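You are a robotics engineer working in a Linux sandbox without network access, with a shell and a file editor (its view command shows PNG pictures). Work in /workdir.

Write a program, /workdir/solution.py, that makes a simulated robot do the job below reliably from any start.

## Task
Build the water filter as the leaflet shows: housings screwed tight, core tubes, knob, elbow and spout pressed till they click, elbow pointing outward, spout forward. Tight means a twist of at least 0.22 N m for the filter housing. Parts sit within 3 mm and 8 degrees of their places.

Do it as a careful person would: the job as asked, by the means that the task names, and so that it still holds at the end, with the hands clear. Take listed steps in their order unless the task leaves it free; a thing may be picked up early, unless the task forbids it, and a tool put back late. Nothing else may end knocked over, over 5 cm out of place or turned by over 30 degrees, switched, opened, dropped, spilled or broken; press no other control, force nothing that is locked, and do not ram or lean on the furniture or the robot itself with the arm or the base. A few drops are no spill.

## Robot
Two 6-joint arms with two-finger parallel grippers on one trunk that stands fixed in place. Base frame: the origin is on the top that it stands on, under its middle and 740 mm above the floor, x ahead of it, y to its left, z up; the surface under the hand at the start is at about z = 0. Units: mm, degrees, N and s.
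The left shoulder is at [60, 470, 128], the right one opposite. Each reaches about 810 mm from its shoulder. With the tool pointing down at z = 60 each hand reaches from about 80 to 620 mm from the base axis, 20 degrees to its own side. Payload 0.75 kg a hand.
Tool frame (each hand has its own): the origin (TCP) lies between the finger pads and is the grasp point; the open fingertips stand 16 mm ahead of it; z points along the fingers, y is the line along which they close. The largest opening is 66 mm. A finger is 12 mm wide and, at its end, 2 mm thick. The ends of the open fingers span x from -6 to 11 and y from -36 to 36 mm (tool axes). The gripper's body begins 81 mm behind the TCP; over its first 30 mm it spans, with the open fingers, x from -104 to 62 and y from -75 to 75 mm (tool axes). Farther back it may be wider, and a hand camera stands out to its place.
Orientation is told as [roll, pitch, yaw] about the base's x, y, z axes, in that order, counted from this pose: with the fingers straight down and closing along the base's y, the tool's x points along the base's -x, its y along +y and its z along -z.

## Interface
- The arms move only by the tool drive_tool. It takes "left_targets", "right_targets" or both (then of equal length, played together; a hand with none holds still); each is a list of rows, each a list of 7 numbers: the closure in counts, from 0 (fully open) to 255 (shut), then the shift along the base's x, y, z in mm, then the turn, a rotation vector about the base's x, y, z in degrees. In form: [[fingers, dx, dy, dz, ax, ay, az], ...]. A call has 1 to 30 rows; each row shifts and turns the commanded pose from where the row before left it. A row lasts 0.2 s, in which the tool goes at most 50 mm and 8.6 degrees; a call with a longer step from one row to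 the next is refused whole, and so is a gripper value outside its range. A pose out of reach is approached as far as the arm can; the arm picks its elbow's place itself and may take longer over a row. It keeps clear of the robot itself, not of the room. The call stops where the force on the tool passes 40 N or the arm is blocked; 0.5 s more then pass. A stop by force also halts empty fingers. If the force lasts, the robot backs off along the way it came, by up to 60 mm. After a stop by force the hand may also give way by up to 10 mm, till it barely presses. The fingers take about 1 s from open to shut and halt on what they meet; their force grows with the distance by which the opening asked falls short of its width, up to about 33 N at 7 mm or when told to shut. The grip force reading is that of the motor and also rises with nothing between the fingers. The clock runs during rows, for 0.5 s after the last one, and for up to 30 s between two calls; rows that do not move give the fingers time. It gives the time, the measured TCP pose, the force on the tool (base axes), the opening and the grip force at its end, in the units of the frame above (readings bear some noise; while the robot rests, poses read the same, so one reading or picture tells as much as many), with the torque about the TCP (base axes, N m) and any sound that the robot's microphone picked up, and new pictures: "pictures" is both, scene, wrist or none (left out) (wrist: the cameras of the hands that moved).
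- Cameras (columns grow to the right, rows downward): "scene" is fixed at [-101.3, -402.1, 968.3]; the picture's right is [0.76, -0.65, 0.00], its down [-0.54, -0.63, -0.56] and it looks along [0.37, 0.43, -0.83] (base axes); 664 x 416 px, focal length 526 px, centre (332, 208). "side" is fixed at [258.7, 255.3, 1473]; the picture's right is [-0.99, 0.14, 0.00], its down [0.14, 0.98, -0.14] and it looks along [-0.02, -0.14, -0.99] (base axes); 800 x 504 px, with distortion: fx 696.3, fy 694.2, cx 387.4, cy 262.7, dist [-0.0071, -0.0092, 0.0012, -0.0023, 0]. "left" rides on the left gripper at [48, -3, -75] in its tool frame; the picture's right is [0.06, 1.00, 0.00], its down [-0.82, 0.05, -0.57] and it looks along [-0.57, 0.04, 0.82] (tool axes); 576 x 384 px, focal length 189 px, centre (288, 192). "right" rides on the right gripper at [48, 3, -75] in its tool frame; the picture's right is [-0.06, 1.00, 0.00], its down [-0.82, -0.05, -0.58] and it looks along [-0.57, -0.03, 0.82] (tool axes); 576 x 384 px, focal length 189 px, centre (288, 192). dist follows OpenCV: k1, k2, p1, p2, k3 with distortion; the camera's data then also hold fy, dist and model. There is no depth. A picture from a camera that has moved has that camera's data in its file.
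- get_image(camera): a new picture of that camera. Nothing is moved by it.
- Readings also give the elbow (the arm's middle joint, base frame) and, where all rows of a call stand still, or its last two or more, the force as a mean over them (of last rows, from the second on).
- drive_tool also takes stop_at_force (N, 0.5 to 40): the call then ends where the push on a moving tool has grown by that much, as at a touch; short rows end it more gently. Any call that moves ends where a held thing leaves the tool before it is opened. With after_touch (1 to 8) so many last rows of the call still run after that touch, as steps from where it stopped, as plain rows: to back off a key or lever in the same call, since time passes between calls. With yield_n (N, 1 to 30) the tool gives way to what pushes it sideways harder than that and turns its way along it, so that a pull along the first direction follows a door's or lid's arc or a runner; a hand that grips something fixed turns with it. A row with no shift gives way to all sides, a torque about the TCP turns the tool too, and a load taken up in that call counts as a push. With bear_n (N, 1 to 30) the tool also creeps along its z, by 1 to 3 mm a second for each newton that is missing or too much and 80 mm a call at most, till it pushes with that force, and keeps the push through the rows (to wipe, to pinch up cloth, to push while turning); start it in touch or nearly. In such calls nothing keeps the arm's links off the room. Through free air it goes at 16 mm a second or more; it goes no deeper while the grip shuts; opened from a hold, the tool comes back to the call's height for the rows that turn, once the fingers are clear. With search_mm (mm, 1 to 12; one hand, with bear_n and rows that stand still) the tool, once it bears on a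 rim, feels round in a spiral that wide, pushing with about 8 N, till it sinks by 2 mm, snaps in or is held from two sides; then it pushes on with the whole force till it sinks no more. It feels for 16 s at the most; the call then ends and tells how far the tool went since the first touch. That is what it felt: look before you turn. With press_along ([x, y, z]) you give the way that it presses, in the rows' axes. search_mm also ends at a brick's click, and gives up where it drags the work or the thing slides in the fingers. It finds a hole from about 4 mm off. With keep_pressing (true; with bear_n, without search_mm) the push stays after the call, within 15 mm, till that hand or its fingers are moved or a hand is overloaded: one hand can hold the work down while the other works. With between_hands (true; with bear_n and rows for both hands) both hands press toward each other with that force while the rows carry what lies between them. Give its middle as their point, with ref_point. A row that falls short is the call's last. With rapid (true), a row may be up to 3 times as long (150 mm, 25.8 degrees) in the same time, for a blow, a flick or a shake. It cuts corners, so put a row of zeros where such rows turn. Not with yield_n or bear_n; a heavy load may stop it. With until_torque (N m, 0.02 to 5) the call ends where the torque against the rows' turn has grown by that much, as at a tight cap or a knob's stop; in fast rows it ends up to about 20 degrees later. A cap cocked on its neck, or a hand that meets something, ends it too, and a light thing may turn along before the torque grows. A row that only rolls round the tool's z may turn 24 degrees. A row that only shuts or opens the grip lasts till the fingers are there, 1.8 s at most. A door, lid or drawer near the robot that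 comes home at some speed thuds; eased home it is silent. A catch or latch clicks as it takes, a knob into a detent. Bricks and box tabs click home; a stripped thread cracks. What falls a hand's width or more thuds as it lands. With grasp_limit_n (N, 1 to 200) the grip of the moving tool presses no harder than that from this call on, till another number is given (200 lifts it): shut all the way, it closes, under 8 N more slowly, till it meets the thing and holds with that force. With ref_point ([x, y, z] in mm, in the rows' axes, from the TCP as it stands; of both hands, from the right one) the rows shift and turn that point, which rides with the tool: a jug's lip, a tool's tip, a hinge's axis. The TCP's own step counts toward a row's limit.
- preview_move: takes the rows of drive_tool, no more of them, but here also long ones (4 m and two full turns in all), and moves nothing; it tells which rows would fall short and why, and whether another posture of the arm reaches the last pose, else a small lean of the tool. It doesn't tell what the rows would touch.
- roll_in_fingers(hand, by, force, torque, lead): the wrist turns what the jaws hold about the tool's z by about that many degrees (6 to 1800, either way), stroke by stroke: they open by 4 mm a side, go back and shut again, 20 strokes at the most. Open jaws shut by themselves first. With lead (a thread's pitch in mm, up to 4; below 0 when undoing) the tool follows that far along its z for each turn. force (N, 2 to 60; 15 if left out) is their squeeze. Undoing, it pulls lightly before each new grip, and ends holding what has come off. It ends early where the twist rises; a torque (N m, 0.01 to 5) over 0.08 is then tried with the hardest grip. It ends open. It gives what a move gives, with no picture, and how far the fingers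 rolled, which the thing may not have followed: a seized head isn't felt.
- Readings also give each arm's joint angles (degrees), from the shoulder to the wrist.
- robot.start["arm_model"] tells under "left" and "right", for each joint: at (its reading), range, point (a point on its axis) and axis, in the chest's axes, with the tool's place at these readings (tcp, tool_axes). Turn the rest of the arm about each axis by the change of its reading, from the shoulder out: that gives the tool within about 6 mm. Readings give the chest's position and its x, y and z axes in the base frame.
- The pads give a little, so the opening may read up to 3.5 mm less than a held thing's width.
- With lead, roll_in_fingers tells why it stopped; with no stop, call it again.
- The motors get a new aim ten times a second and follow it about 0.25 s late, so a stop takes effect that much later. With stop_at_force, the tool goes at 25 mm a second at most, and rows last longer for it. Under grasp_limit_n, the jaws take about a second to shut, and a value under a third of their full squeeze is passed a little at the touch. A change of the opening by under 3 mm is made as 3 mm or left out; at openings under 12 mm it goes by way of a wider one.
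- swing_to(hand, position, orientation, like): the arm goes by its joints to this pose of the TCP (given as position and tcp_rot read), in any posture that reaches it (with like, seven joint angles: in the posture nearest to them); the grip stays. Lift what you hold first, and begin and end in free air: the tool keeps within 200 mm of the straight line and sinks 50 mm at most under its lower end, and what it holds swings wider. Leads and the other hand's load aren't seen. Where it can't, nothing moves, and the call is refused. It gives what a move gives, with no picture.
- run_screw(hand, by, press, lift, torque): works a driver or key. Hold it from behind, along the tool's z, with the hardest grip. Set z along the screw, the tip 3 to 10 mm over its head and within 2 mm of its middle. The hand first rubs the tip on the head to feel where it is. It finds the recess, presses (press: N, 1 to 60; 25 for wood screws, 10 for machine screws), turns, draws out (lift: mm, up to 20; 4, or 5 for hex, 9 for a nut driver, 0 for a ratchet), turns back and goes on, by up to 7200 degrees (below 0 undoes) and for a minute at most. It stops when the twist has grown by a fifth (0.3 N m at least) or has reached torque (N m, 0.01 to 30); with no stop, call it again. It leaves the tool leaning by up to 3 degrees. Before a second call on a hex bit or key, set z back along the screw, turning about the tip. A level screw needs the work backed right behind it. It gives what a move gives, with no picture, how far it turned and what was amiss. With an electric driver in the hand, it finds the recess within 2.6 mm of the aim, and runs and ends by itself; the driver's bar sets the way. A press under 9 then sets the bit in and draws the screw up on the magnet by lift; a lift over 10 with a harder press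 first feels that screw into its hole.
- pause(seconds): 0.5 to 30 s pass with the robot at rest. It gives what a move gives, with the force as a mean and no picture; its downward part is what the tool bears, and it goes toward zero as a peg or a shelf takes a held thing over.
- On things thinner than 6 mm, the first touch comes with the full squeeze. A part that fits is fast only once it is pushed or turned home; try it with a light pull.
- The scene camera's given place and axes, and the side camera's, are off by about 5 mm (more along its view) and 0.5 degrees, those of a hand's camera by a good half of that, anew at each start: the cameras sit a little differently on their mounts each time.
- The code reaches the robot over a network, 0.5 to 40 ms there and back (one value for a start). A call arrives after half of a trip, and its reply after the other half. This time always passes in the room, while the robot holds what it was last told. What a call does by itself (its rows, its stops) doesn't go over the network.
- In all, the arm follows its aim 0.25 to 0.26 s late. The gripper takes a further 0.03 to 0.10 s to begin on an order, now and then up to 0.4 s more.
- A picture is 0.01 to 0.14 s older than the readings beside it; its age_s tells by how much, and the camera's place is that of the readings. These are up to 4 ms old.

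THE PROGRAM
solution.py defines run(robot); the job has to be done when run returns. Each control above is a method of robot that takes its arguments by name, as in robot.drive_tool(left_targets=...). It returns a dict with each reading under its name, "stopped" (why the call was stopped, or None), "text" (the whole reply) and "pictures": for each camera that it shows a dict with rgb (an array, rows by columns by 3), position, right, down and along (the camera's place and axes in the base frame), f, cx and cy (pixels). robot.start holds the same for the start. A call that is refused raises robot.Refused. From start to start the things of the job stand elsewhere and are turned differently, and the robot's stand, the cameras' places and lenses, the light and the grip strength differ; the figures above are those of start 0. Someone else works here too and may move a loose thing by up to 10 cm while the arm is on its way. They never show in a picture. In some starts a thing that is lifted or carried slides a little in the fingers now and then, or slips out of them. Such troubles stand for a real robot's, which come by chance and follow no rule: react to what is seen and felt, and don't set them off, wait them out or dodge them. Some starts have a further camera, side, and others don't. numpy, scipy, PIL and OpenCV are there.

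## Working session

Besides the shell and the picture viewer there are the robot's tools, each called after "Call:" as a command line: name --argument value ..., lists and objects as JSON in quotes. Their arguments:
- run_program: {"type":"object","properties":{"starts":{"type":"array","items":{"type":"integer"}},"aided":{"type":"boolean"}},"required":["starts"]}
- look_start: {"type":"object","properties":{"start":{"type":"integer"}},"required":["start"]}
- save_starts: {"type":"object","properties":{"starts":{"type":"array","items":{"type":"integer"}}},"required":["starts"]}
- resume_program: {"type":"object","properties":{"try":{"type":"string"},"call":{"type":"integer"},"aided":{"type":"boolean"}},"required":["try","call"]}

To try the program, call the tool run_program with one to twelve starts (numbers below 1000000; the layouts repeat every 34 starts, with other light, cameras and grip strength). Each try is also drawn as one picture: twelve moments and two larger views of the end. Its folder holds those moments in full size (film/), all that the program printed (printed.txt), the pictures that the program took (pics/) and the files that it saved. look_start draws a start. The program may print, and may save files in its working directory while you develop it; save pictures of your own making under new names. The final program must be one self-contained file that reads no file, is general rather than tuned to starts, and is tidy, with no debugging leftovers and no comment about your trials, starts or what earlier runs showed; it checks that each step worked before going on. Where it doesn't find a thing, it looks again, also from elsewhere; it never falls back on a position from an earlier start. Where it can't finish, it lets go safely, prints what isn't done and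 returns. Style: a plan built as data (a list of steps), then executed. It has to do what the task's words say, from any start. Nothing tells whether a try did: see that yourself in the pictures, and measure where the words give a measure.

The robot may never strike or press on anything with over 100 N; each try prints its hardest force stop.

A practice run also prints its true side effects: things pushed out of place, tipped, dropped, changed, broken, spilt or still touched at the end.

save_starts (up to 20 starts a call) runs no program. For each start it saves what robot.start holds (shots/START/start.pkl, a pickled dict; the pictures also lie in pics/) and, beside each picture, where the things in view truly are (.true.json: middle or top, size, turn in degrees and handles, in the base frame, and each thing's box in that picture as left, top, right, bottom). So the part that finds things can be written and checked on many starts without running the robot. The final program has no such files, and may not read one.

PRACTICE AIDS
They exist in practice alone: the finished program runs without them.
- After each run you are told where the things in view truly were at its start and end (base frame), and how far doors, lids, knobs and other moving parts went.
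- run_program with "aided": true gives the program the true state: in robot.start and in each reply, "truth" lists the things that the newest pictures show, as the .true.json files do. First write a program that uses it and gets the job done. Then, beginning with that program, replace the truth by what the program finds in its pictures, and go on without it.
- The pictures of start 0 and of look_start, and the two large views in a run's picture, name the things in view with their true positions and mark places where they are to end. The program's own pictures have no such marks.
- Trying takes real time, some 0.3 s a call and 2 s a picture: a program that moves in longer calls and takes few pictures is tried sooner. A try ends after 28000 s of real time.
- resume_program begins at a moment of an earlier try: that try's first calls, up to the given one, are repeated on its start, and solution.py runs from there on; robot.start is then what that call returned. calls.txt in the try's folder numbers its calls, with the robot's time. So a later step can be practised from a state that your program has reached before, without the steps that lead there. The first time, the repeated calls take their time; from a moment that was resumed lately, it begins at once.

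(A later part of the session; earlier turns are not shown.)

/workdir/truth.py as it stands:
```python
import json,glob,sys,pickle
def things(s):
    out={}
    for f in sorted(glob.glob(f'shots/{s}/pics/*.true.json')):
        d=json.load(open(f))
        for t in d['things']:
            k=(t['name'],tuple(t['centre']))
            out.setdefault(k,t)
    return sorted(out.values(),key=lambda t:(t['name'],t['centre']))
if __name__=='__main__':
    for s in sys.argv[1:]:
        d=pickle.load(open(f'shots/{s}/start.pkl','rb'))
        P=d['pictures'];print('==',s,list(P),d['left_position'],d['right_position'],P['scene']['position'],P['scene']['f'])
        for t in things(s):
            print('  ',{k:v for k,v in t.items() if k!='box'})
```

View /workdir/v/scenes0.png

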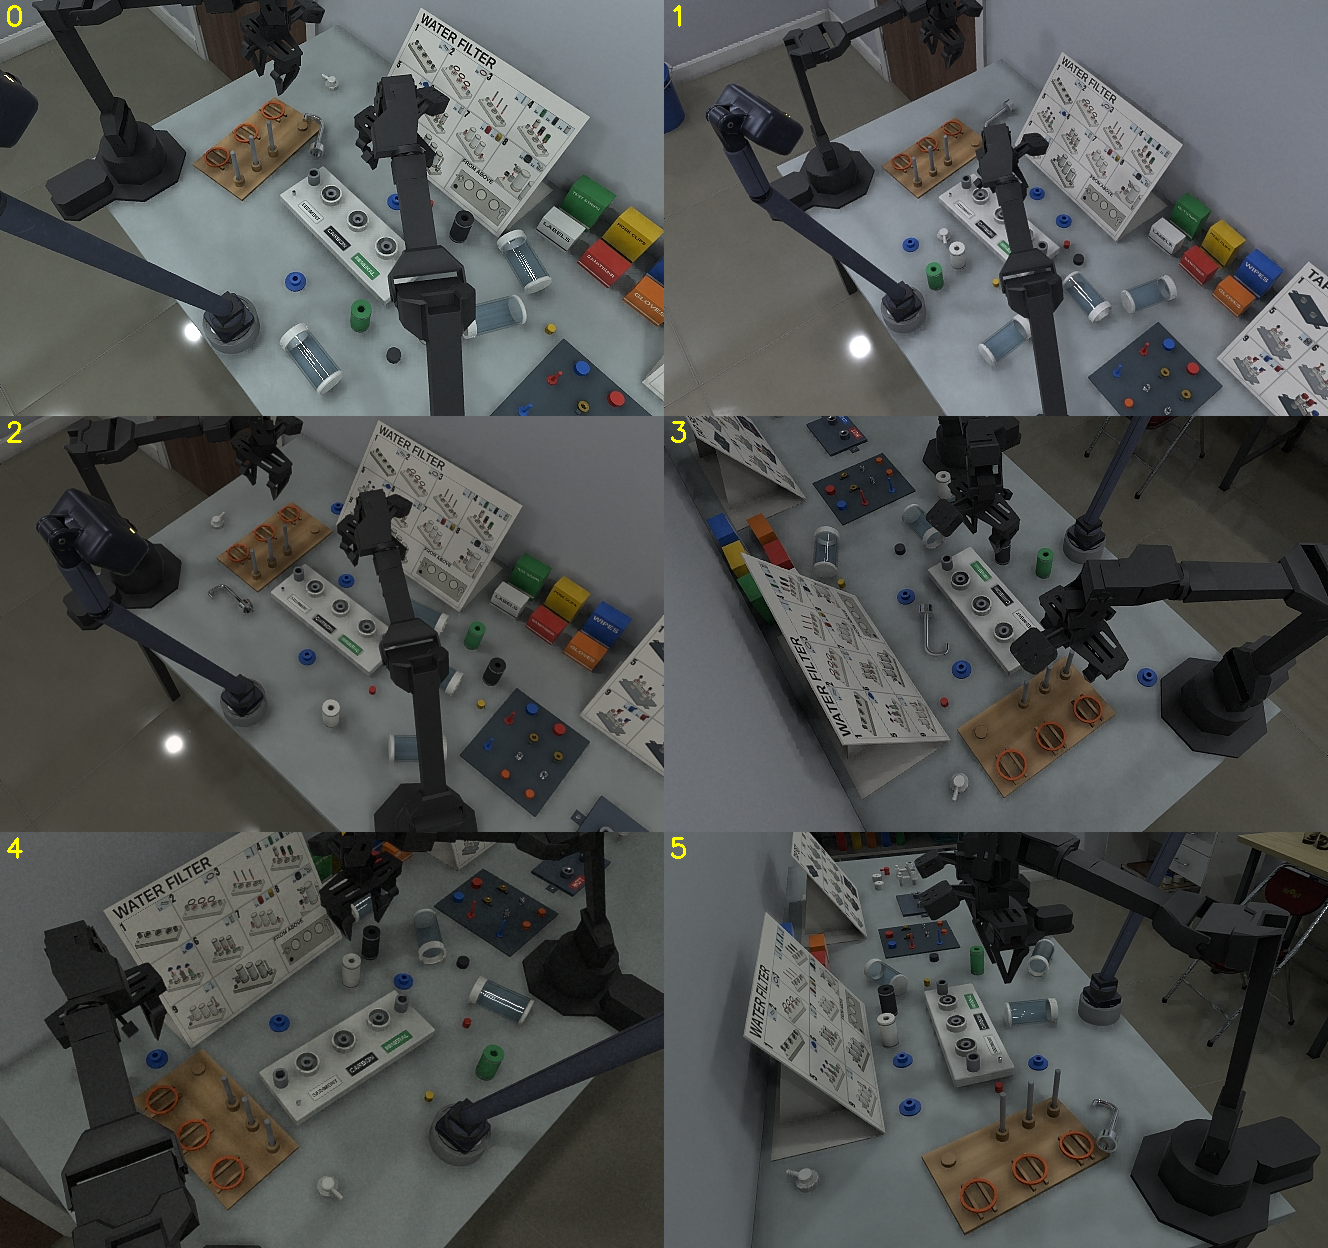

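View /workdir/v/scenes6.png

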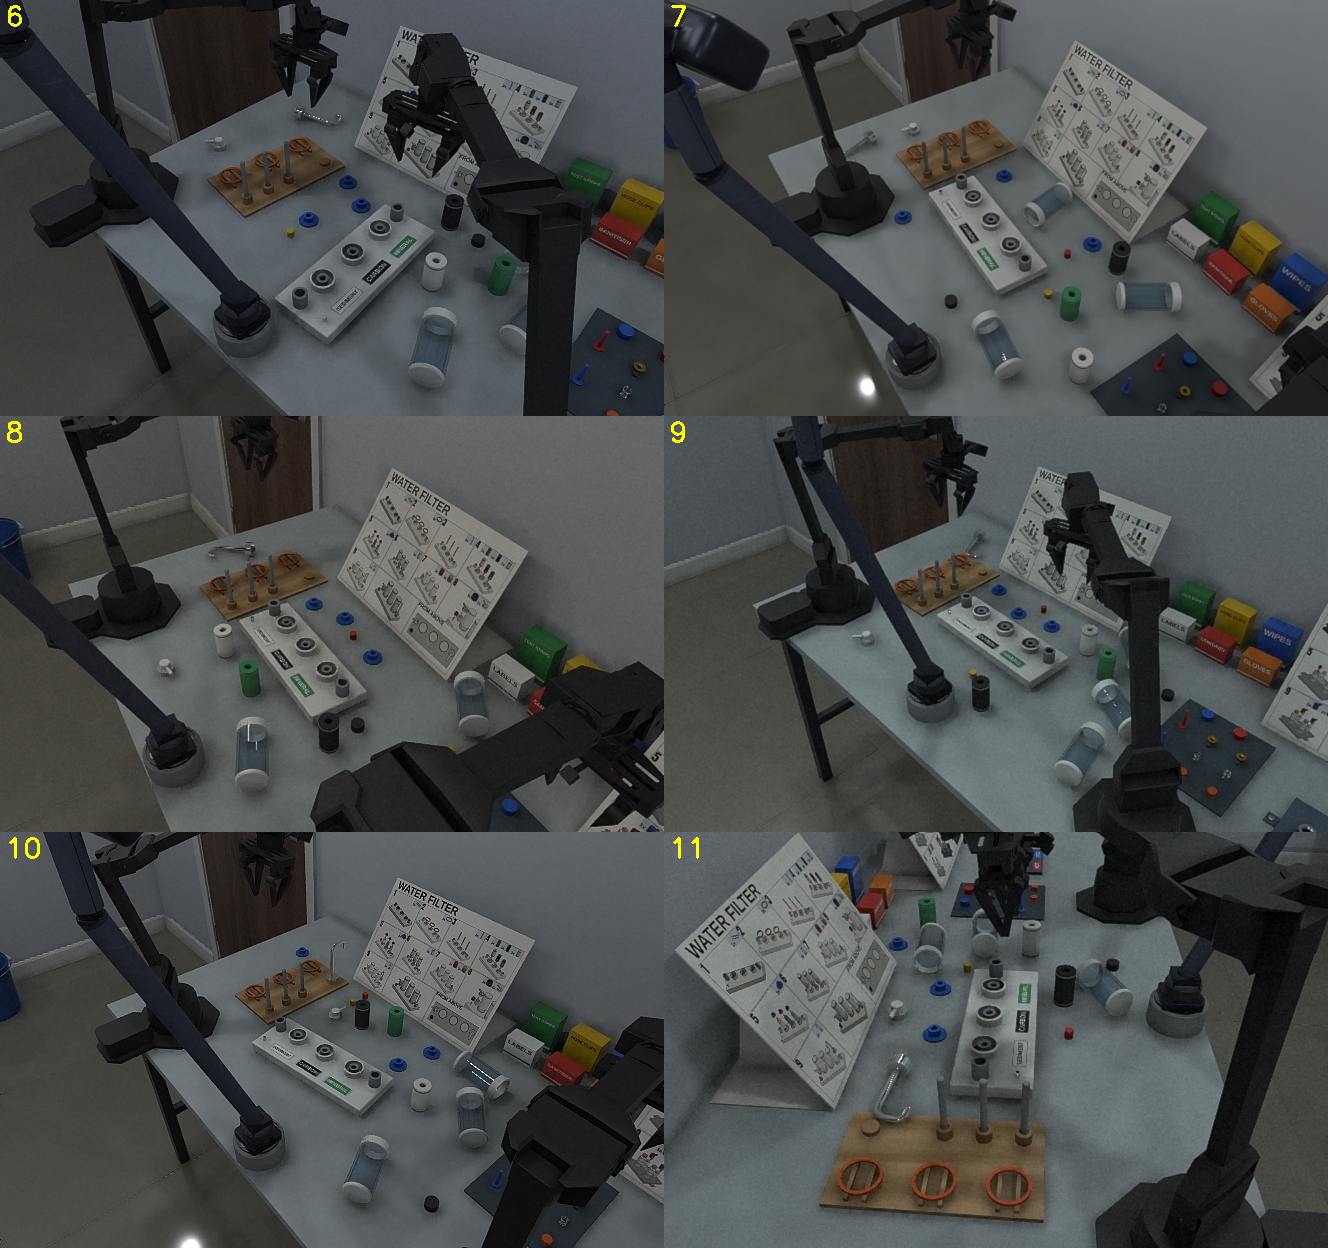

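View /workdir/v/scenes12.png

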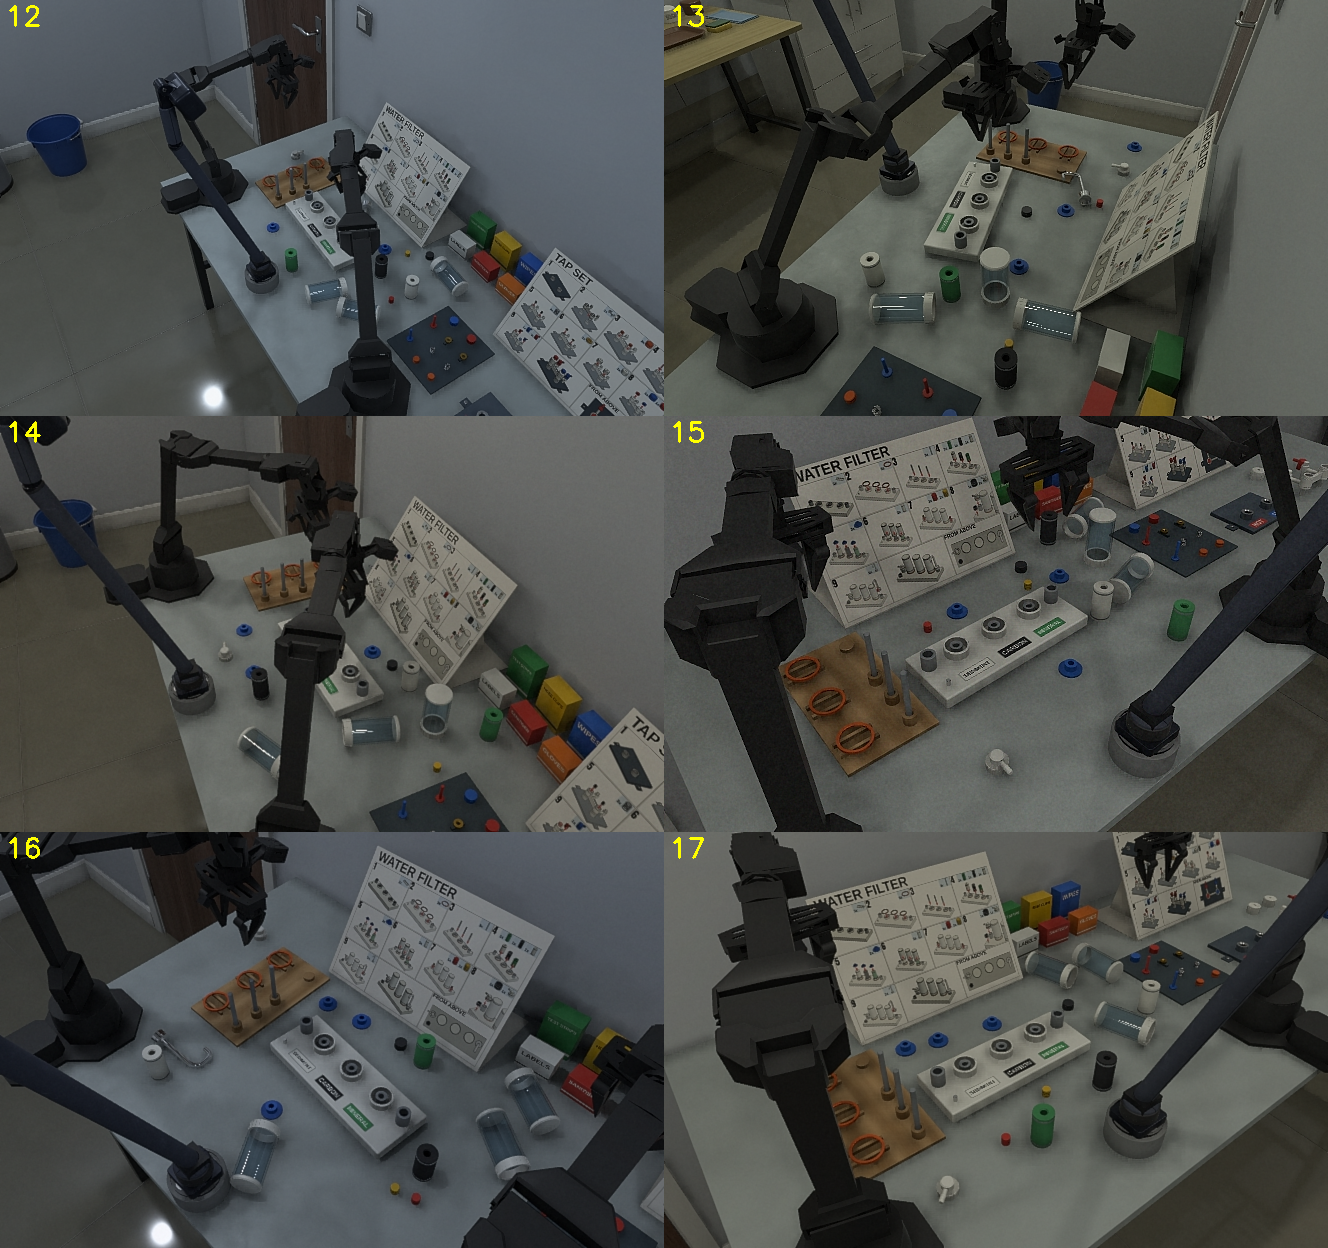

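```bash
cd /workdir; python3 -c "
from truth import *
import collections
C=collections.Counter()
for s in range(34):
    T=things(s)
    for t in T: C[(t['name'],tuple(t['size']),t['tilt'],tuple(t['foot_top_z']))]+=1
    print(s,[(t['centre'][:2],t['yaw']) for t in T if t['name']=='filter base'],[(t['centre'][:2],t['yaw']) for t in T if t['name']=='seal ring'])
for k,v in sorted(C.items()): print(k,v)
"
python3 -c "
import pickle,cv2,numpy as np
ims=[]
for s in range(34):
    D=pickle.load(open(f'shots/{s}/start.pkl','rb'));d=D['pictures']
    print(s,d['side']['rgb'].shape,d['side']['position'],d['side']['along'],d['side']['f'])
"
```

```text
0 [([308.0, 10.0], -90.0)] [([205.0, 358.0], -80.0), ([298.0, 375.0], -80.0), ([392.0, 391.0], -80.0)]
1 [([322.0, 69.0], -85.0)] [([234.0, 398.0], -82.0), ([328.0, 411.0], -82.0), ([422.0, 423.0], -82.0)]
2 [([308.0, 10.0], -90.0)] [([278.0, 332.0], -90.0), ([373.0, 332.0], -90.0), ([468.0, 332.0], -90.0)]
3 [([299.0, 13.0], -90.0)] [([278.0, 332.0], -90.0), ([373.0, 332.0], -90.0), ([468.0, 332.0], -90.0)]
4 [([253.0, 17.0], -98.0)] [([228.0, 332.0], -90.0), ([323.0, 332.0], -90.0), ([418.0, 332.0], -90.0)]
5 [([328.0, -18.0], -90.0)] [([227.0, 356.0], -77.0), ([320.0, 377.0], -77.0), ([412.0, 398.0], -77.0)]
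6 [([236.0, -53.0], 2.0)] [([243.0, 334.0], -98.0), ([337.0, 321.0], -98.0), ([432.0, 308.0], -98.0)]
7 [([281.0, 205.0], -93.0)] [([278.0, 532.0], -90.0), ([373.0, 532.0], -90.0), ([468.0, 532.0], -90.0)]
8 [([308.0, 110.0], -90.0)] [([271.0, 434.0], -88.0), ([366.0, 438.0], -88.0), ([461.0, 442.0], -88.0)]
9 [([250.0, 48.0], -92.0)] [([228.0, 382.0], -90.0), ([323.0, 382.0], -90.0), ([418.0, 382.0], -90.0)]
10 [([239.0, 105.0], -80.0)] [([278.0, 432.0], -90.0), ([373.0, 432.0], -90.0), ([468.0, 432.0], -90.0)]
11 [([308.0, 60.0], -90.0)] [([270.0, 395.0], -90.0), ([365.0, 395.0], -90.0), ([460.0, 395.0], -90.0)]
12 [([267.0, 76.0], -92.0)] [([228.0, 382.0], -90.0), ([323.0, 382.0], -90.0), ([418.0, 382.0], -90.0)]
13 [([225.0, -12.0], -79.0)] [([171.0, 312.0], -90.0), ([266.0, 312.0], -90.0), ([361.0, 312.0], -90.0)]
14 [([325.0, -19.0], -87.0)] [([282.0, 355.0], -92.0), ([376.0, 352.0], -92.0), ([471.0, 349.0], -92.0)]
15 [([315.0, 21.0], -88.0)] [([278.0, 332.0], -90.0), ([373.0, 332.0], -90.0), ([468.0, 332.0], -90.0)]
16 [([328.0, -31.0], -96.0)] [([284.0, 318.0], -89.0), ([379.0, 319.0], -89.0), ([474.0, 320.0], -89.0)]
17 [([263.0, 69.0], -90.0)] [([228.0, 382.0], -90.0), ([323.0, 382.0], -90.0), ([418.0, 382.0], -90.0)]
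18 [([314.0, 58.0], -90.0)] [([276.0, 385.0], -79.0), ([369.0, 404.0], -79.0), ([462.0, 423.0], -79.0)]
19 [([308.0, 10.0], -90.0)] [([193.0, 314.0], -90.0), ([288.0, 314.0], -90.0), ([383.0, 313.0], -90.0)]
20 [([317.0, 18.0], -89.0)] [([172.0, 335.0], -77.0), ([265.0, 356.0], -77.0), ([357.0, 377.0], -77.0)]
21 [([254.0, 21.0], -90.0)] [([228.0, 332.0], -90.0), ([323.0, 332.0], -90.0), ([418.0, 332.0], -90.0)]
22 [([308.0, 10.0], -90.0)] [([271.0, 322.0], -89.0), ([366.0, 323.0], -89.0), ([461.0, 324.0], -89.0)]
23 [([142.0, 13.0], 90.0)] [([154.0, 333.0], -92.0), ([249.0, 330.0], -92.0), ([344.0, 327.0], -92.0)]
24 [([172.0, 112.0], -90.0)] [([227.0, 446.0], -90.0), ([322.0, 446.0], -90.0), ([417.0, 445.0], -90.0)]
25 [([251.0, 17.0], 75.0)] [([288.0, 345.0], -93.0), ([383.0, 341.0], -93.0), ([478.0, 336.0], -93.0)]
26 [([288.0, 66.0], -89.0)] [([278.0, 382.0], -90.0), ([373.0, 382.0], -90.0), ([468.0, 382.0], -90.0)]
27 [([354.0, 26.0], -90.0)] [([278.0, 332.0], -90.0), ([373.0, 332.0], -90.0), ([468.0, 332.0], -90.0)]
28 [([255.0, -28.0], -89.0)] [([155.0, 295.0], -78.0), ([247.0, 315.0], -78.0), ([340.0, 335.0], -78.0)]
29 [([281.0, 49.0], -89.0)] [([228.0, 382.0], -90.0), ([323.0, 382.0], -90.0), ([418.0, 382.0], -90.0)]
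30 [([256.0, 26.0], 89.0)] [([267.0, 341.0], -82.0), ([361.0, 355.0], -82.0), ([455.0, 368.0], -82.0)]
31 [([308.0, 122.0], -91.0)] [([261.0, 444.0], -89.0), ([356.0, 445.0], -89.0), ([451.0, 447.0], -89.0)]
32 [([308.0, 10.0], -90.0)] [([278.0, 332.0], -90.0), ([373.0, 332.0], -90.0), ([468.0, 332.0], -90.0)]
33 [([306.0, -22.0], -89.0)] [([262.0, 309.0], -90.0), ([357.0, 309.0], -90.0), ([452.0, 309.0], -90.0)]
('black cartridge', (37.0, 37.0, 70.0), 0, (0.0, 70.0)) 34
('check valve', (16.0, 16.0, 18.0), 0, (0.0, 18.0)) 34
('core tube', (10.0, 10.0, 108.0), 0, (8.0, 116.0)) 68
('filter base', (330.0, 125.0, 58.0), 0, (0.0, 58.0)) 34
('filter housing', (57.0, 57.0, 116.0), 0, (0.0, 116.0)) 5
('filter housing', (57.0, 57.0, 116.0), 90, (-12.0, 69.0)) 1
('filter housing', (57.0, 57.0, 116.0), 90, (-10.0, 67.0)) 1
('filter housing', (57.0, 57.0, 116.0), 90, (-7.0, 64.0)) 1
('filter housing', (57.0, 57.0, 116.0), 90, (0.0, 57.0)) 60
('green cartridge', (37.0, 37.0, 70.0), 0, (0.0, 70.0)) 34
('inlet strainer', (16.0, 16.0, 18.0), 0, (0.0, 18.0)) 34
('seal ring', (58.0, 58.0, 5.0), 0, (16.0, 21.0)) 102
('top disc', (42.0, 42.0, 16.0), 0, (0.0, 16.0)) 102
('white cartridge', (37.0, 37.0, 70.0), 0, (0.0, 70.0)) 34
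0 (504, 800, 3) [ 258.7  255.3 1473. ] [-0.0199 -0.1374 -0.9903] 696.3
1 (504, 800, 3) [  93.3    7.2 1127.9] [ 0.1942  0.0653 -0.9788] 696.3
2 (504, 800, 3) [ 107.    23.9 1085.5] [ 0.181   0.0135 -0.9834] 696.3
3 (504, 800, 3) [  74.8   33.6 1098.8] [ 0.1932 -0.007  -0.9811] 690.1
4 (504, 800, 3) [ -82.5 -365.2 1357.6] [ 0.2526  0.2695 -0.9293] 696.3
5 (504, 800, 3) [-319.5 -942.2 1377.9] [ 0.3506  0.5594 -0.7511] 696.3
6 (504, 800, 3) [ 182.4  -33.8 1105.4] [ 0.0713  0.0761 -0.9946] 661.4
7 (504, 800, 3) [ 299.4  -76.9 1203.2] [-0.0174  0.2267 -0.9738] 566.9
8 (504, 800, 3) [  92.9  128.  1121.5] [ 0.1731 -0.014  -0.9848] 676.6
9 (504, 800, 3) [  70.4  138.1 1061. ] [ 0.1179 -0.0915 -0.9888] 517.6
10 (504, 800, 3) [   2.4  -79.5 1174.2] [ 0.2756  0.0774 -0.9582] 677.8
11 (504, 800, 3) [ 107.5   37.3 1072.8] [ 0.2044  0.0436 -0.9779] 696.3
12 (504, 800, 3) [  30.2 -205.8 1093.2] [ 0.219   0.2513 -0.9428] 589.2
13 (504, 800, 3) [  40.7  -73.1 1138.7] [ 0.227   0.085  -0.9702] 682.5
14 (504, 800, 3) [ -33.9  -82.  1052.1] [ 0.3063  0.0973 -0.9469] 663.5
15 (504, 800, 3) [ -96.1  -28.4 1438.9] [ 0.2842  0.0058 -0.9588] 696.3
16 (504, 800, 3) [ 515.1 -137.7 1128.6] [-0.1244  0.1763 -0.9765] 442.9
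17 (504, 800, 3) [  68.3 -102.6 1110.7] [ 0.2431  0.1005 -0.9648] 641.7
18 (504, 800, 3) [  48.4   22.8 1109.4] [ 0.2451  0.0396 -0.9687] 696.3
19 (504, 800, 3) [  60.   174.2 1124. ] [ 0.1752 -0.0864 -0.9807] 536.3
20 (504, 800, 3) [ 379.1  -32.8 1152.1] [-0.1117  0.0614 -0.9918] 459.7
21 (504, 800, 3) [   7.1  -86.6 1072.3] [ 0.2065  0.117  -0.9714] 616.2
22 (504, 800, 3) [  57.9   41.6 1043. ] [ 0.2451  0.0359 -0.9688] 694.0
23 (504, 800, 3) [  30.8   -8.1 1079.8] [ 0.199   0.0288 -0.9796] 574.4
24 (504, 800, 3) [ -88.4  104.2 1142.1] [ 0.2835 -0.0335 -0.9584] 670.6
25 (504, 800, 3) [ 107.9   29.9 1068.7] [ 0.161   0.0019 -0.987 ] 652.4
26 (504, 800, 3) [ -24.5   32.9 1040.9] [ 0.3389  0.0453 -0.9397] 696.3
27 (504, 800, 3) [  43.7  -93.5 1095.3] [ 0.2646  0.1203 -0.9568] 696.3
28 (504, 800, 3) [ 262.9  323.8 1062. ] [-0.0758 -0.2615 -0.9622] 601.1
29 (504, 800, 3) [-125.3    8.5 1074.3] [ 0.3777  0.0698 -0.9233] 696.3
30 (504, 800, 3) [  -7.1    8.4 1046.4] [ 0.2984  0.0425 -0.9535] 695.0
31 (504, 800, 3) [  15.8   84.1 1120.2] [ 0.1962 -0.047  -0.9794] 617.6
32 (504, 800, 3) [ -25.8  148.1 1017.4] [ 0.3192 -0.0852 -0.9439] 617.8
33 (504, 800, 3) [ 113.3  108.9 1164.6] [ 0.1522 -0.0443 -0.9874] 618.1
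```

View /workdir/v/scenes18.png

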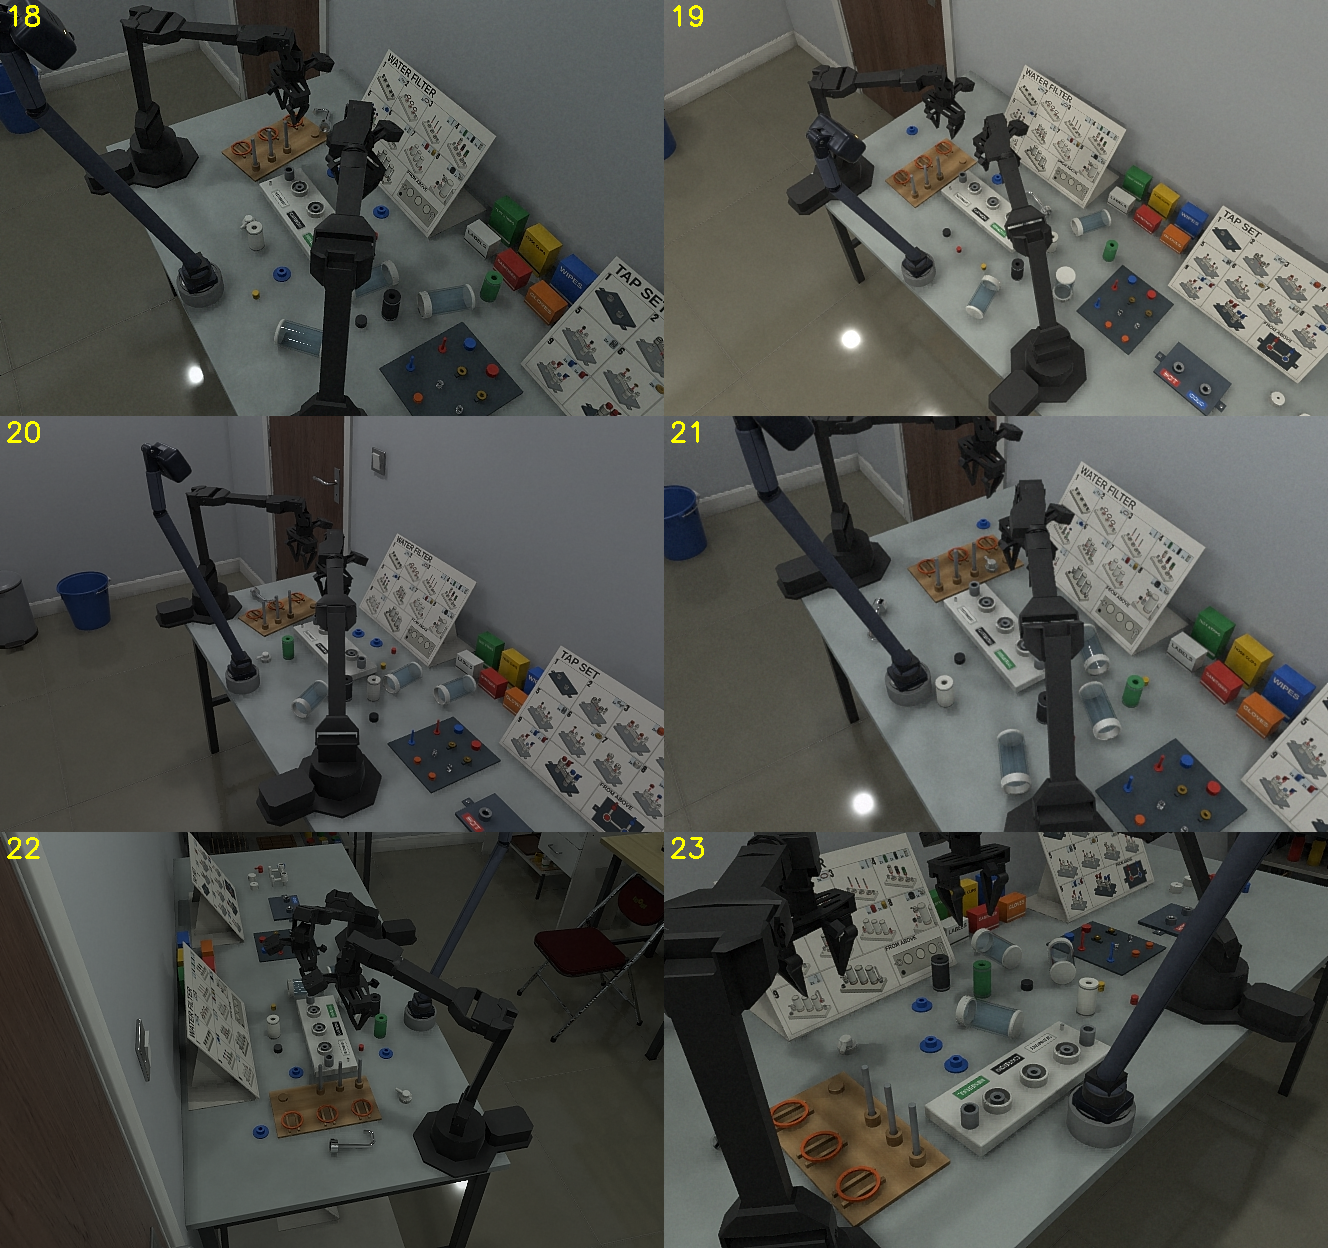

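```bash
cd /workdir; python3 -c "
import pickle,cv2,numpy as np
ims=[]
for s in range(24,34):
    D=pickle.load(open(f'shots/{s}/start.pkl','rb'));d=D['pictures']
    im=d['side']['rgb'][:,:,::-1].copy()
    im=np.clip(im*1.4,0,255).astype('uint8')
    cv2.putText(im,str(s),(5,25),0,0.9,(0,255,255),2)
    ims.append(cv2.resize(im,(664,416),interpolation=cv2.INTER_AREA))
cv2.imwrite('v/a.png',np.vstack([np.hstack(ims[i:i+2]) for i in (0,2,4,6,8)]))
"
```

```text
(no output)
```

View /workdir/v/a.png

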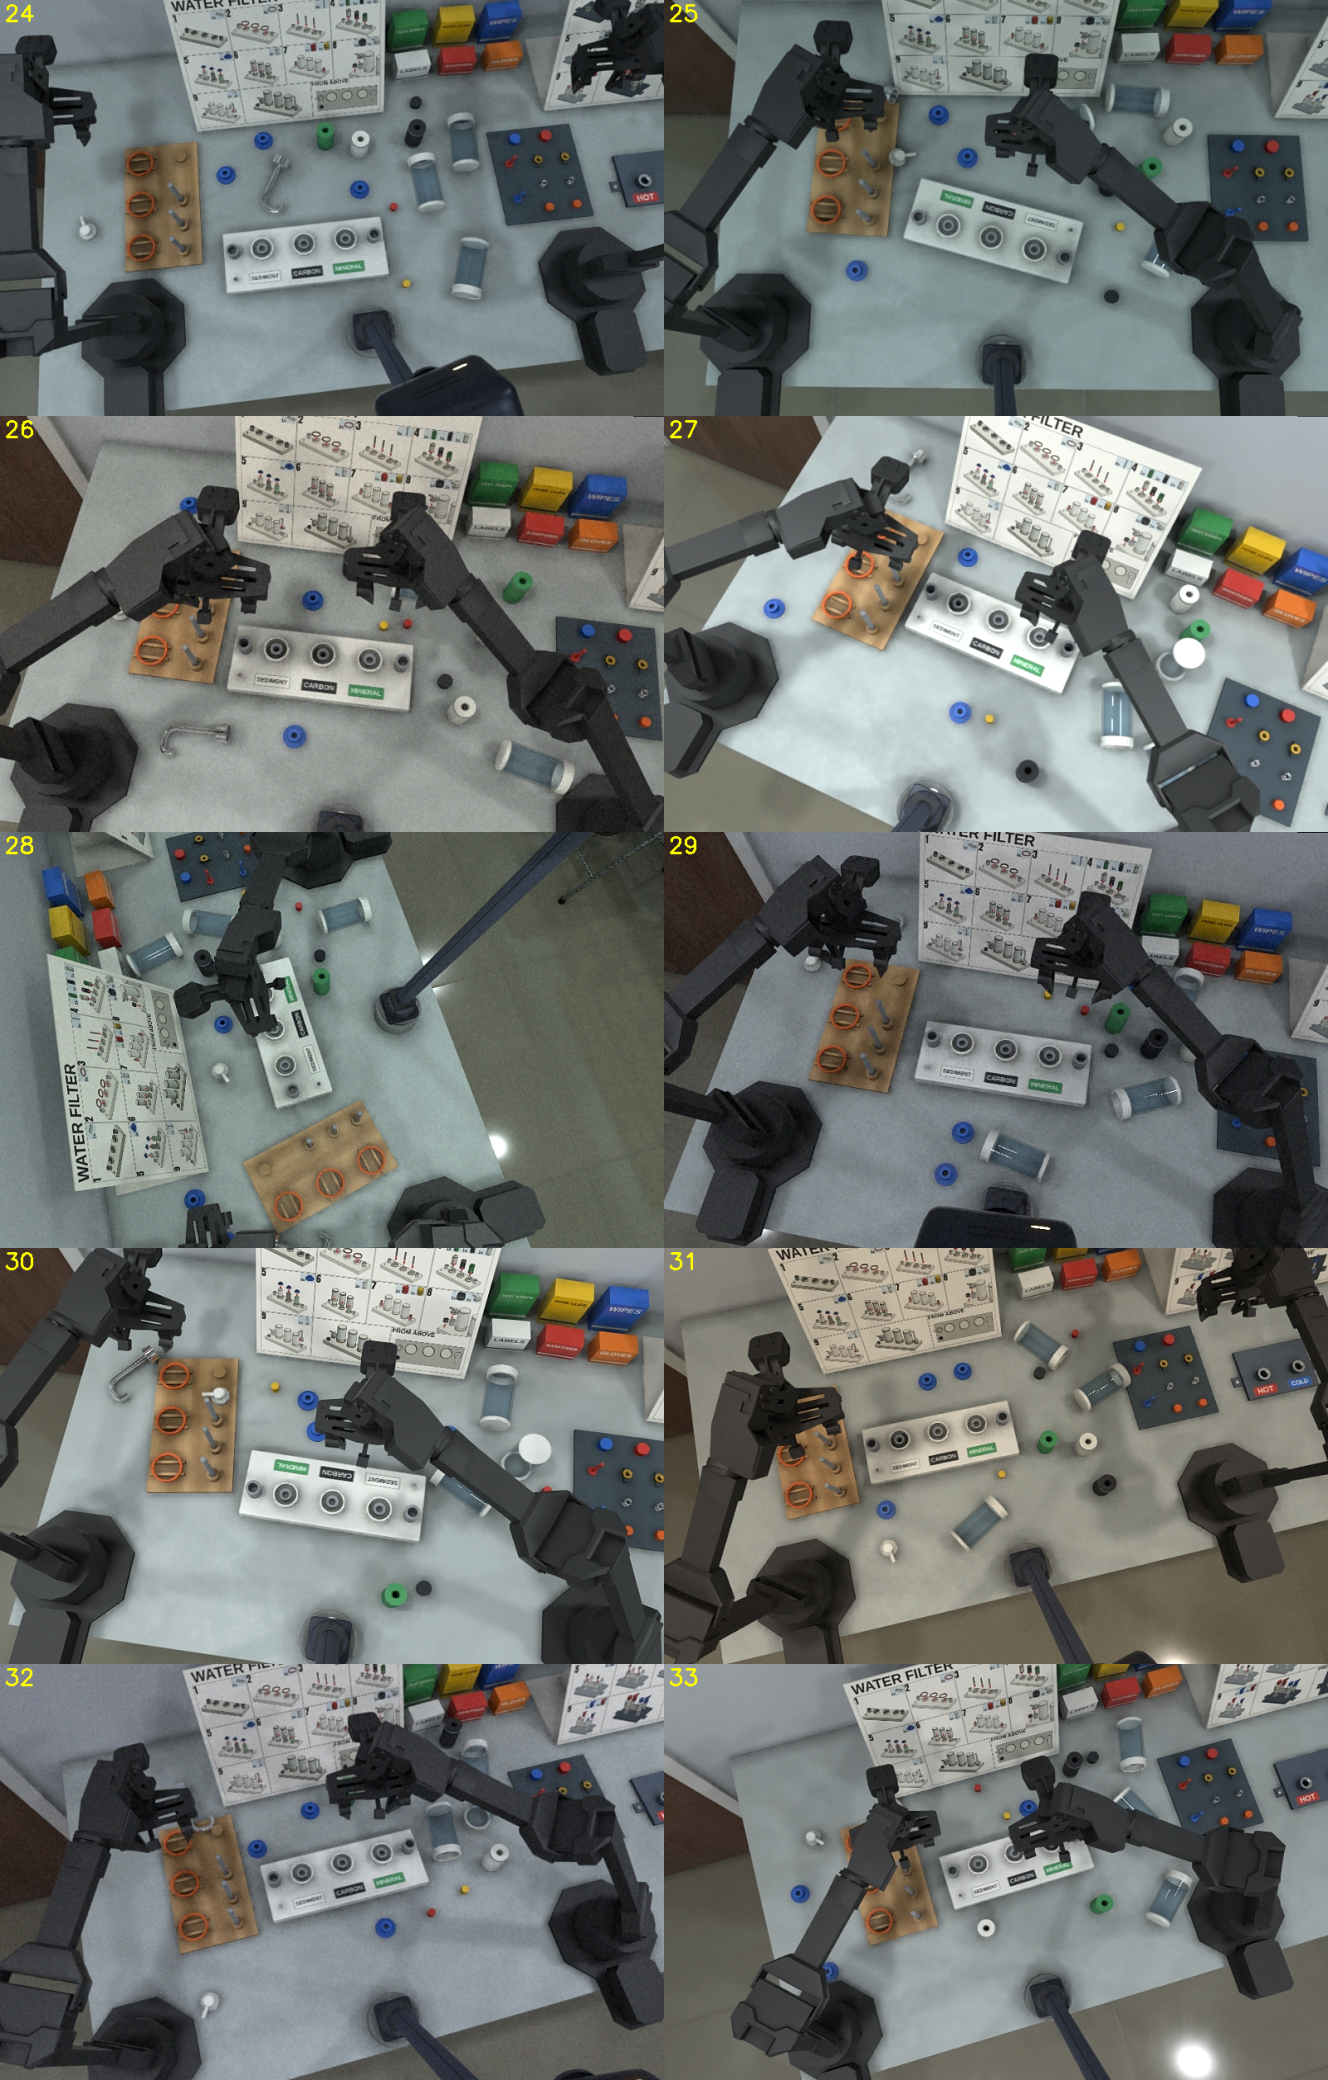

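```bash
cd /workdir; cat > solution.py <<'E'
import numpy as np, pickle
from scipy.spatial.transform import Rotation as Rot
R0=np.diag([-1.,1,-1])
def toolR(rpy): return Rot.from_euler('xyz',rpy,degrees=True).as_matrix()@R0
class A:
    def __init__(s,robot):
        s.r=robot; s.last=robot.start; s.n=0
        s.p={h:np.array(s.last[h+'_position'],float) for h in('left','right')}
        s.R={h:toolR(s.last[h+'_tcp_rot']) for h in('left','right')}
        s.g={'left':0,'right':0}
    def move(s,h,p,rpy,pic=None,hold=0,**k):
        R=toolR(rpy); d=np.array(p,float)-s.p[h]; w=Rot.from_matrix(R@s.R[h].T).as_rotvec(degrees=True)
        n=int(max(1,np.ceil(np.linalg.norm(d)/35),np.ceil(np.linalg.norm(w)/8)))
        rows=[[s.g[h],*(d/n),*(w/n)]]*n+[[s.g[h],0,0,0,0,0,0]]*hold
        rows=[[float(x) for x in r] for r in rows]
        a={h+'_targets':rows}
        if pic:a['pictures']=pic
        s.last=s.r.drive_tool(**a,**k); s.p[h]=np.array(p,float); s.R[h]=R
        print(h,p,rpy,'->',s.last[h+'_position'],s.last[h+'_tcp_rot'],s.last[h+'_contact_force'],s.last['stopped'],s.last['t'])
        return s.last
def run(robot):
    a=A(robot)
    print([m for m in dir(robot) if not m.startswith('_')])
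    r=a.move('left',[330,420,280],[0,0,0]);print(r['text'])
    r=a.move('right',[350,-36,280],[0,0,0],pic='wrist');print(r['text'])
    for z,x in((250,470),(170,440)):
      for y in(-80,30,140):
        a.move('right',[x,y,z],[0,-15,0],pic='wrist')
    a.move('right',[380,0,250],[0,0,0])
    a.move('right',[300,-400,250],[0,0,0],pic='both')
    print(robot.get_image(camera='side')['text'])
    print(robot.preview_move(right_targets=[[0,0,0,-100,0,90,0]])['text'])
E
```

```text
(no output)
```

Call:
run_program --starts '[0]'

```text
start 0: the program ran to its end; ended at 15 s after 12 calls; force stops 0; side effects: none; picture: runs/003_start0/film.png
truly, at the start (base frame, mm): filter base middle [308.0, 10.0, 29.0], turned -90.0 degrees; seal ring middle [205.0, 358.0, 19.0], turned -80.0 degrees; white cartridge middle [268.0, -252.0, 35.0], turned 70.0 degrees; top disc middle [431.0, -78.0, 8.0], turned -8.0 degrees; seal ring middle [298.0, 375.0, 19.0], turned -80.0 degrees; black cartridge middle [478.0, -140.0, 35.0], turned 0.0 degrees; top disc middle [150.0, -1.0, 8.0], turned 37.0 degrees; seal ring middle [392.0, 391.0, 19.0], turned -80.0 degrees; green cartridge middle [189.0, -149.0, 35.0], turned 152.0 degrees; top disc middle [440.0, 6.0, 8.0], turned 3.0 degrees; inlet strainer middle [451.0, -393.0, 9.0], turned -61.0 degrees; check valve middle [485.0, -49.0, 9.0], turned 33.0 degrees; core tube middle [205.0, 269.0, 62.0], turned -80.0 degrees; filter housing middle [71.0, -149.0, 28.0], turned -92.0 degrees; core tube middle [260.0, 279.0, 62.0], turned -80.0 degrees; filter housing middle [376.0, -306.0, 28.0], turned -26.0 degrees
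truly, at the end (base frame, mm): filter base middle [308.0, 10.0, 29.0], turned -90.0 degrees; seal ring middle [205.0, 358.0, 19.0], turned -80.0 degrees; white cartridge middle [268.0, -252.0, 35.0], turned 70.0 degrees; top disc middle [431.0, -78.0, 8.0], turned -8.0 degrees; seal ring middle [298.0, 375.0, 19.0], turned -80.0 degrees; black cartridge middle [478.0, -140.0, 35.0], turned 0.0 degrees; top disc middle [150.0, -1.0, 8.0], turned 37.0 degrees; seal ring middle [392.0, 391.0, 19.0], turned -80.0 degrees; green cartridge middle [189.0, -149.0, 35.0], turned 152.0 degrees; top disc middle [440.0, 6.0, 8.0], turned 3.0 degrees; inlet strainer middle [451.0, -393.0, 9.0], turned -61.0 degrees; check valve middle [485.0, -49.0, 9.0], turned 33.0 degrees; core tube middle [205.0, 269.0, 62.0], turned -80.0 degrees; filter housing middle [71.0, -149.0, 28.0], turned -92.0 degrees; core tube middle [260.0, 279.0, 62.0], turned -80.0 degrees; filter housing middle [376.0, -306.0, 28.0], turned -26.0 degrees
2.9, -36.0, 219.5]
right_tcp_rot: [-0.7, 0.4, 0.1]
right_contact_force: [-0.7, -1.0, -0.4]
right_wrist_torque: [0.0, 0.1, 0.03]
right_width: 66.0
right_gripper_force: 0.0
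right_joint angles: [56.0, 43.3, 0.0, 24.5, 0.0, 113.1, 55.8]
right_elbow: [199.0, -264.2, 306.0]
left joints allow a turn about the tool's z of: [180.0, -160.0]
chest position: [0.1, -0.0, 128.0]
chest axes: [[1.0, 0.0, 0.0], [0.0, 1.0, 0.0], [0.0, 0.0, 1.0]]
right [350, -36, 280] [0, 0, 0] -> [351.5, -37.9, 236.5] [-0.1, 0.0, 0.1] [-2.3, -5.0, 0.2] None 2.5
t: 2.5
left_position: [336.9, 419.2, 277.1]
left_tcp_rot: [-0.2, 0.8, 0.1]
left_contact_force: [11.1, -3.0, 3.9]
left_wrist_torque: [0.03, -0.25, 0.05]
left_width: 66.0
left_gripper_force: 0.0
left_joint angles: [10.1, -13.6, 0.0, 95.3, 0.4, 99.1, 10.2]
left_elbow: [46.9, 472.0, 434.1]
right_position: [351.5, -37.9, 236.5]
right_tcp_rot: [-0.1, 0.0, 0.1]
right_contact_force: [-2.3, -5.0, 0.2]
right_wrist_torque: [0.33, -0.14, 0.04]
right_width: 66.0
right_gripper_force: 0.0
right_joint angles: [56.0, 47.4, 0.0, 12.9, 0.0, 119.9, 55.9]
right_elbow: [206.0, -254.1, 286.9]
right hand out of reach, approached as far as the arm can: row 1 (row 1: the arm is stretched; short by 20.0 mm and 0.0 degrees)
right joints allow a turn about the tool's z of: [120.0, -230.0]
chest position: [0.1, -0.0, 128.0]
chest axes: [[1.0, 0.0, 0.0], [0.0, 1.0, 0.0], [0.0, 0.0, 1.0]]
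right [470, -80, 250] [0, -15, 0] -> [468.5, -80.8, 186.9] [-1.5, -13.2, 0.6] [20.8, 22.6, 8.0] None 3.8
right [470, 30, 250] [0, -15, 0] -> [468.1, -63.8, 205.5] [-0.1, -14.7, 0.2] [-8.3, -11.7, -3.5] None 4.6
right [470, 140, 250] [0, -15, 0] -> [468.2, -62.7, 205.9] [0.0, -14.8, 0.1] [-5.8, -8.1, -1.8] None 5.4
right [440, -80, 170] [0, -15, 0] -> [437.4, -280.6, 116.8] [-0.6, -13.6, 0.4] [11.6, 8.1, -0.1] None 7.5
right [440, 30, 170] [0, -15, 0] -> [436.6, -177.5, 126.6] [0.1, -14.8, 0.3] [-10.8, -9.6, -2.5] None 8.8
right [440, 140, 170] [0, -15, 0] -> [436.0, -67.3, 122.4] [-0.1, -14.7, 0.5] [-12.2, -15.4, -4.1] None 10.2
right [380, 0, 250] [0, 0, 0] -> [384.1, -199.6, 195.7] [-0.3, 0.6, 0.0] [12.2, 11.5, 3.3] None 11.8
right [300, -400, 250] [0, 0, 0] -> [298.7, -598.3, 208.5] [1.1, 0.0, 0.1] [-8.8, 5.4, -7.7] None 14.7
taken
right hand would fall short: row 1 (row 1: joint 5 at its end (1 is at the shoulder); short by 16.0 mm and 16.0 degrees; no clear posture reaches the last pose from here; it does with the tool turned by [0.0, -15.0, 0.0] degrees about the base axes)
```

```bash
cd /workdir; ls -R runs/003_start0 | head -60; cat runs/003_start0/calls.txt; head -30 runs/003_start0/printed.txt
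```

```text
runs/003_start0:
calls.txt
film
film.png
pics
printed.txt
solution.py

runs/003_start0/film:
00_0s.png
01_0s.png
02_5s.png
03_5s.png
04_5s.png
05_12s.png
06_12s.png
07_15s.png
08_15s.png
09_15s.png
10_15s.png
11_15s.png

runs/003_start0/pics:
000_left.json
000_left.png
000_right.json
000_right.png
000_scene.json
000_scene.png
000_side.json
000_side.png
002_right.json
002_right.png
003_right.json
003_right.png
004_right.json
004_right.png
005_right.json
005_right.png
007_right.json
007_right.png
008_right.json
008_right.png
009_right.json
009_right.png
012_right.json
012_right.png
012_scene.json
012_scene.png
013_side.json
013_side.png
1 1.6 s drive_tool
2 2.5 s drive_tool
3 3.8 s drive_tool
4 4.6 s drive_tool
5 5.4 s drive_tool
6 7.5 s drive_tool
7 8.8 s drive_tool
8 10.2 s drive_tool
9 11.8 s drive_tool
10 14.7 s drive_tool
11 14.7 s get_image
12 14.8 s preview_move
['Refused', 'start']
left [330, 420, 280] [0, 0, 0] -> [337.0, 418.1, 277.2] [0.0, 0.7, -0.2] [12.1, -2.1, 4.9] None 1.6
t: 1.6
left_position: [337.0, 418.1, 277.2]
left_tcp_rot: [0.0, 0.7, -0.2]
left_contact_force: [12.1, -2.1, 4.9]
left_wrist_torque: [0.0, -0.29, 0.05]
left_width: 66.0
left_gripper_force: 0.1
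left_joint angles: [10.5, -13.6, 0.0, 95.3, 0.2, 99.1, 10.3]
left_elbow: [48.0, 472.0, 433.9]
right_position: [352.9, -36.0, 219.5]
right_tcp_rot: [-0.7, 0.4, 0.1]
right_contact_force: [-0.7, -1.0, -0.4]
right_wrist_torque: [0.0, 0.1, 0.03]
right_width: 66.0
right_gripper_force: 0.0
right_joint angles: [56.0, 43.3, 0.0, 24.5, 0.0, 113.1, 55.8]
right_elbow: [199.0, -264.2, 306.0]
left joints allow a turn about the tool's z of: [180.0, -160.0]
chest position: [0.1, -0.0, 128.0]
chest axes: [[1.0, 0.0, 0.0], [0.0, 1.0, 0.0], [0.0, 0.0, 1.0]]
right [350, -36, 280] [0, 0, 0] -> [351.5, -37.9, 236.5] [-0.1, 0.0, 0.1] [-2.3, -5.0, 0.2] None 2.5
t: 2.5
left_position: [336.9, 419.2, 277.1]
left_tcp_rot: [-0.2, 0.8, 0.1]
left_contact_force: [11.1, -3.0, 3.9]
left_wrist_torque: [0.03, -0.25, 0.05]
left_width: 66.0
left_gripper_force: 0.0
```

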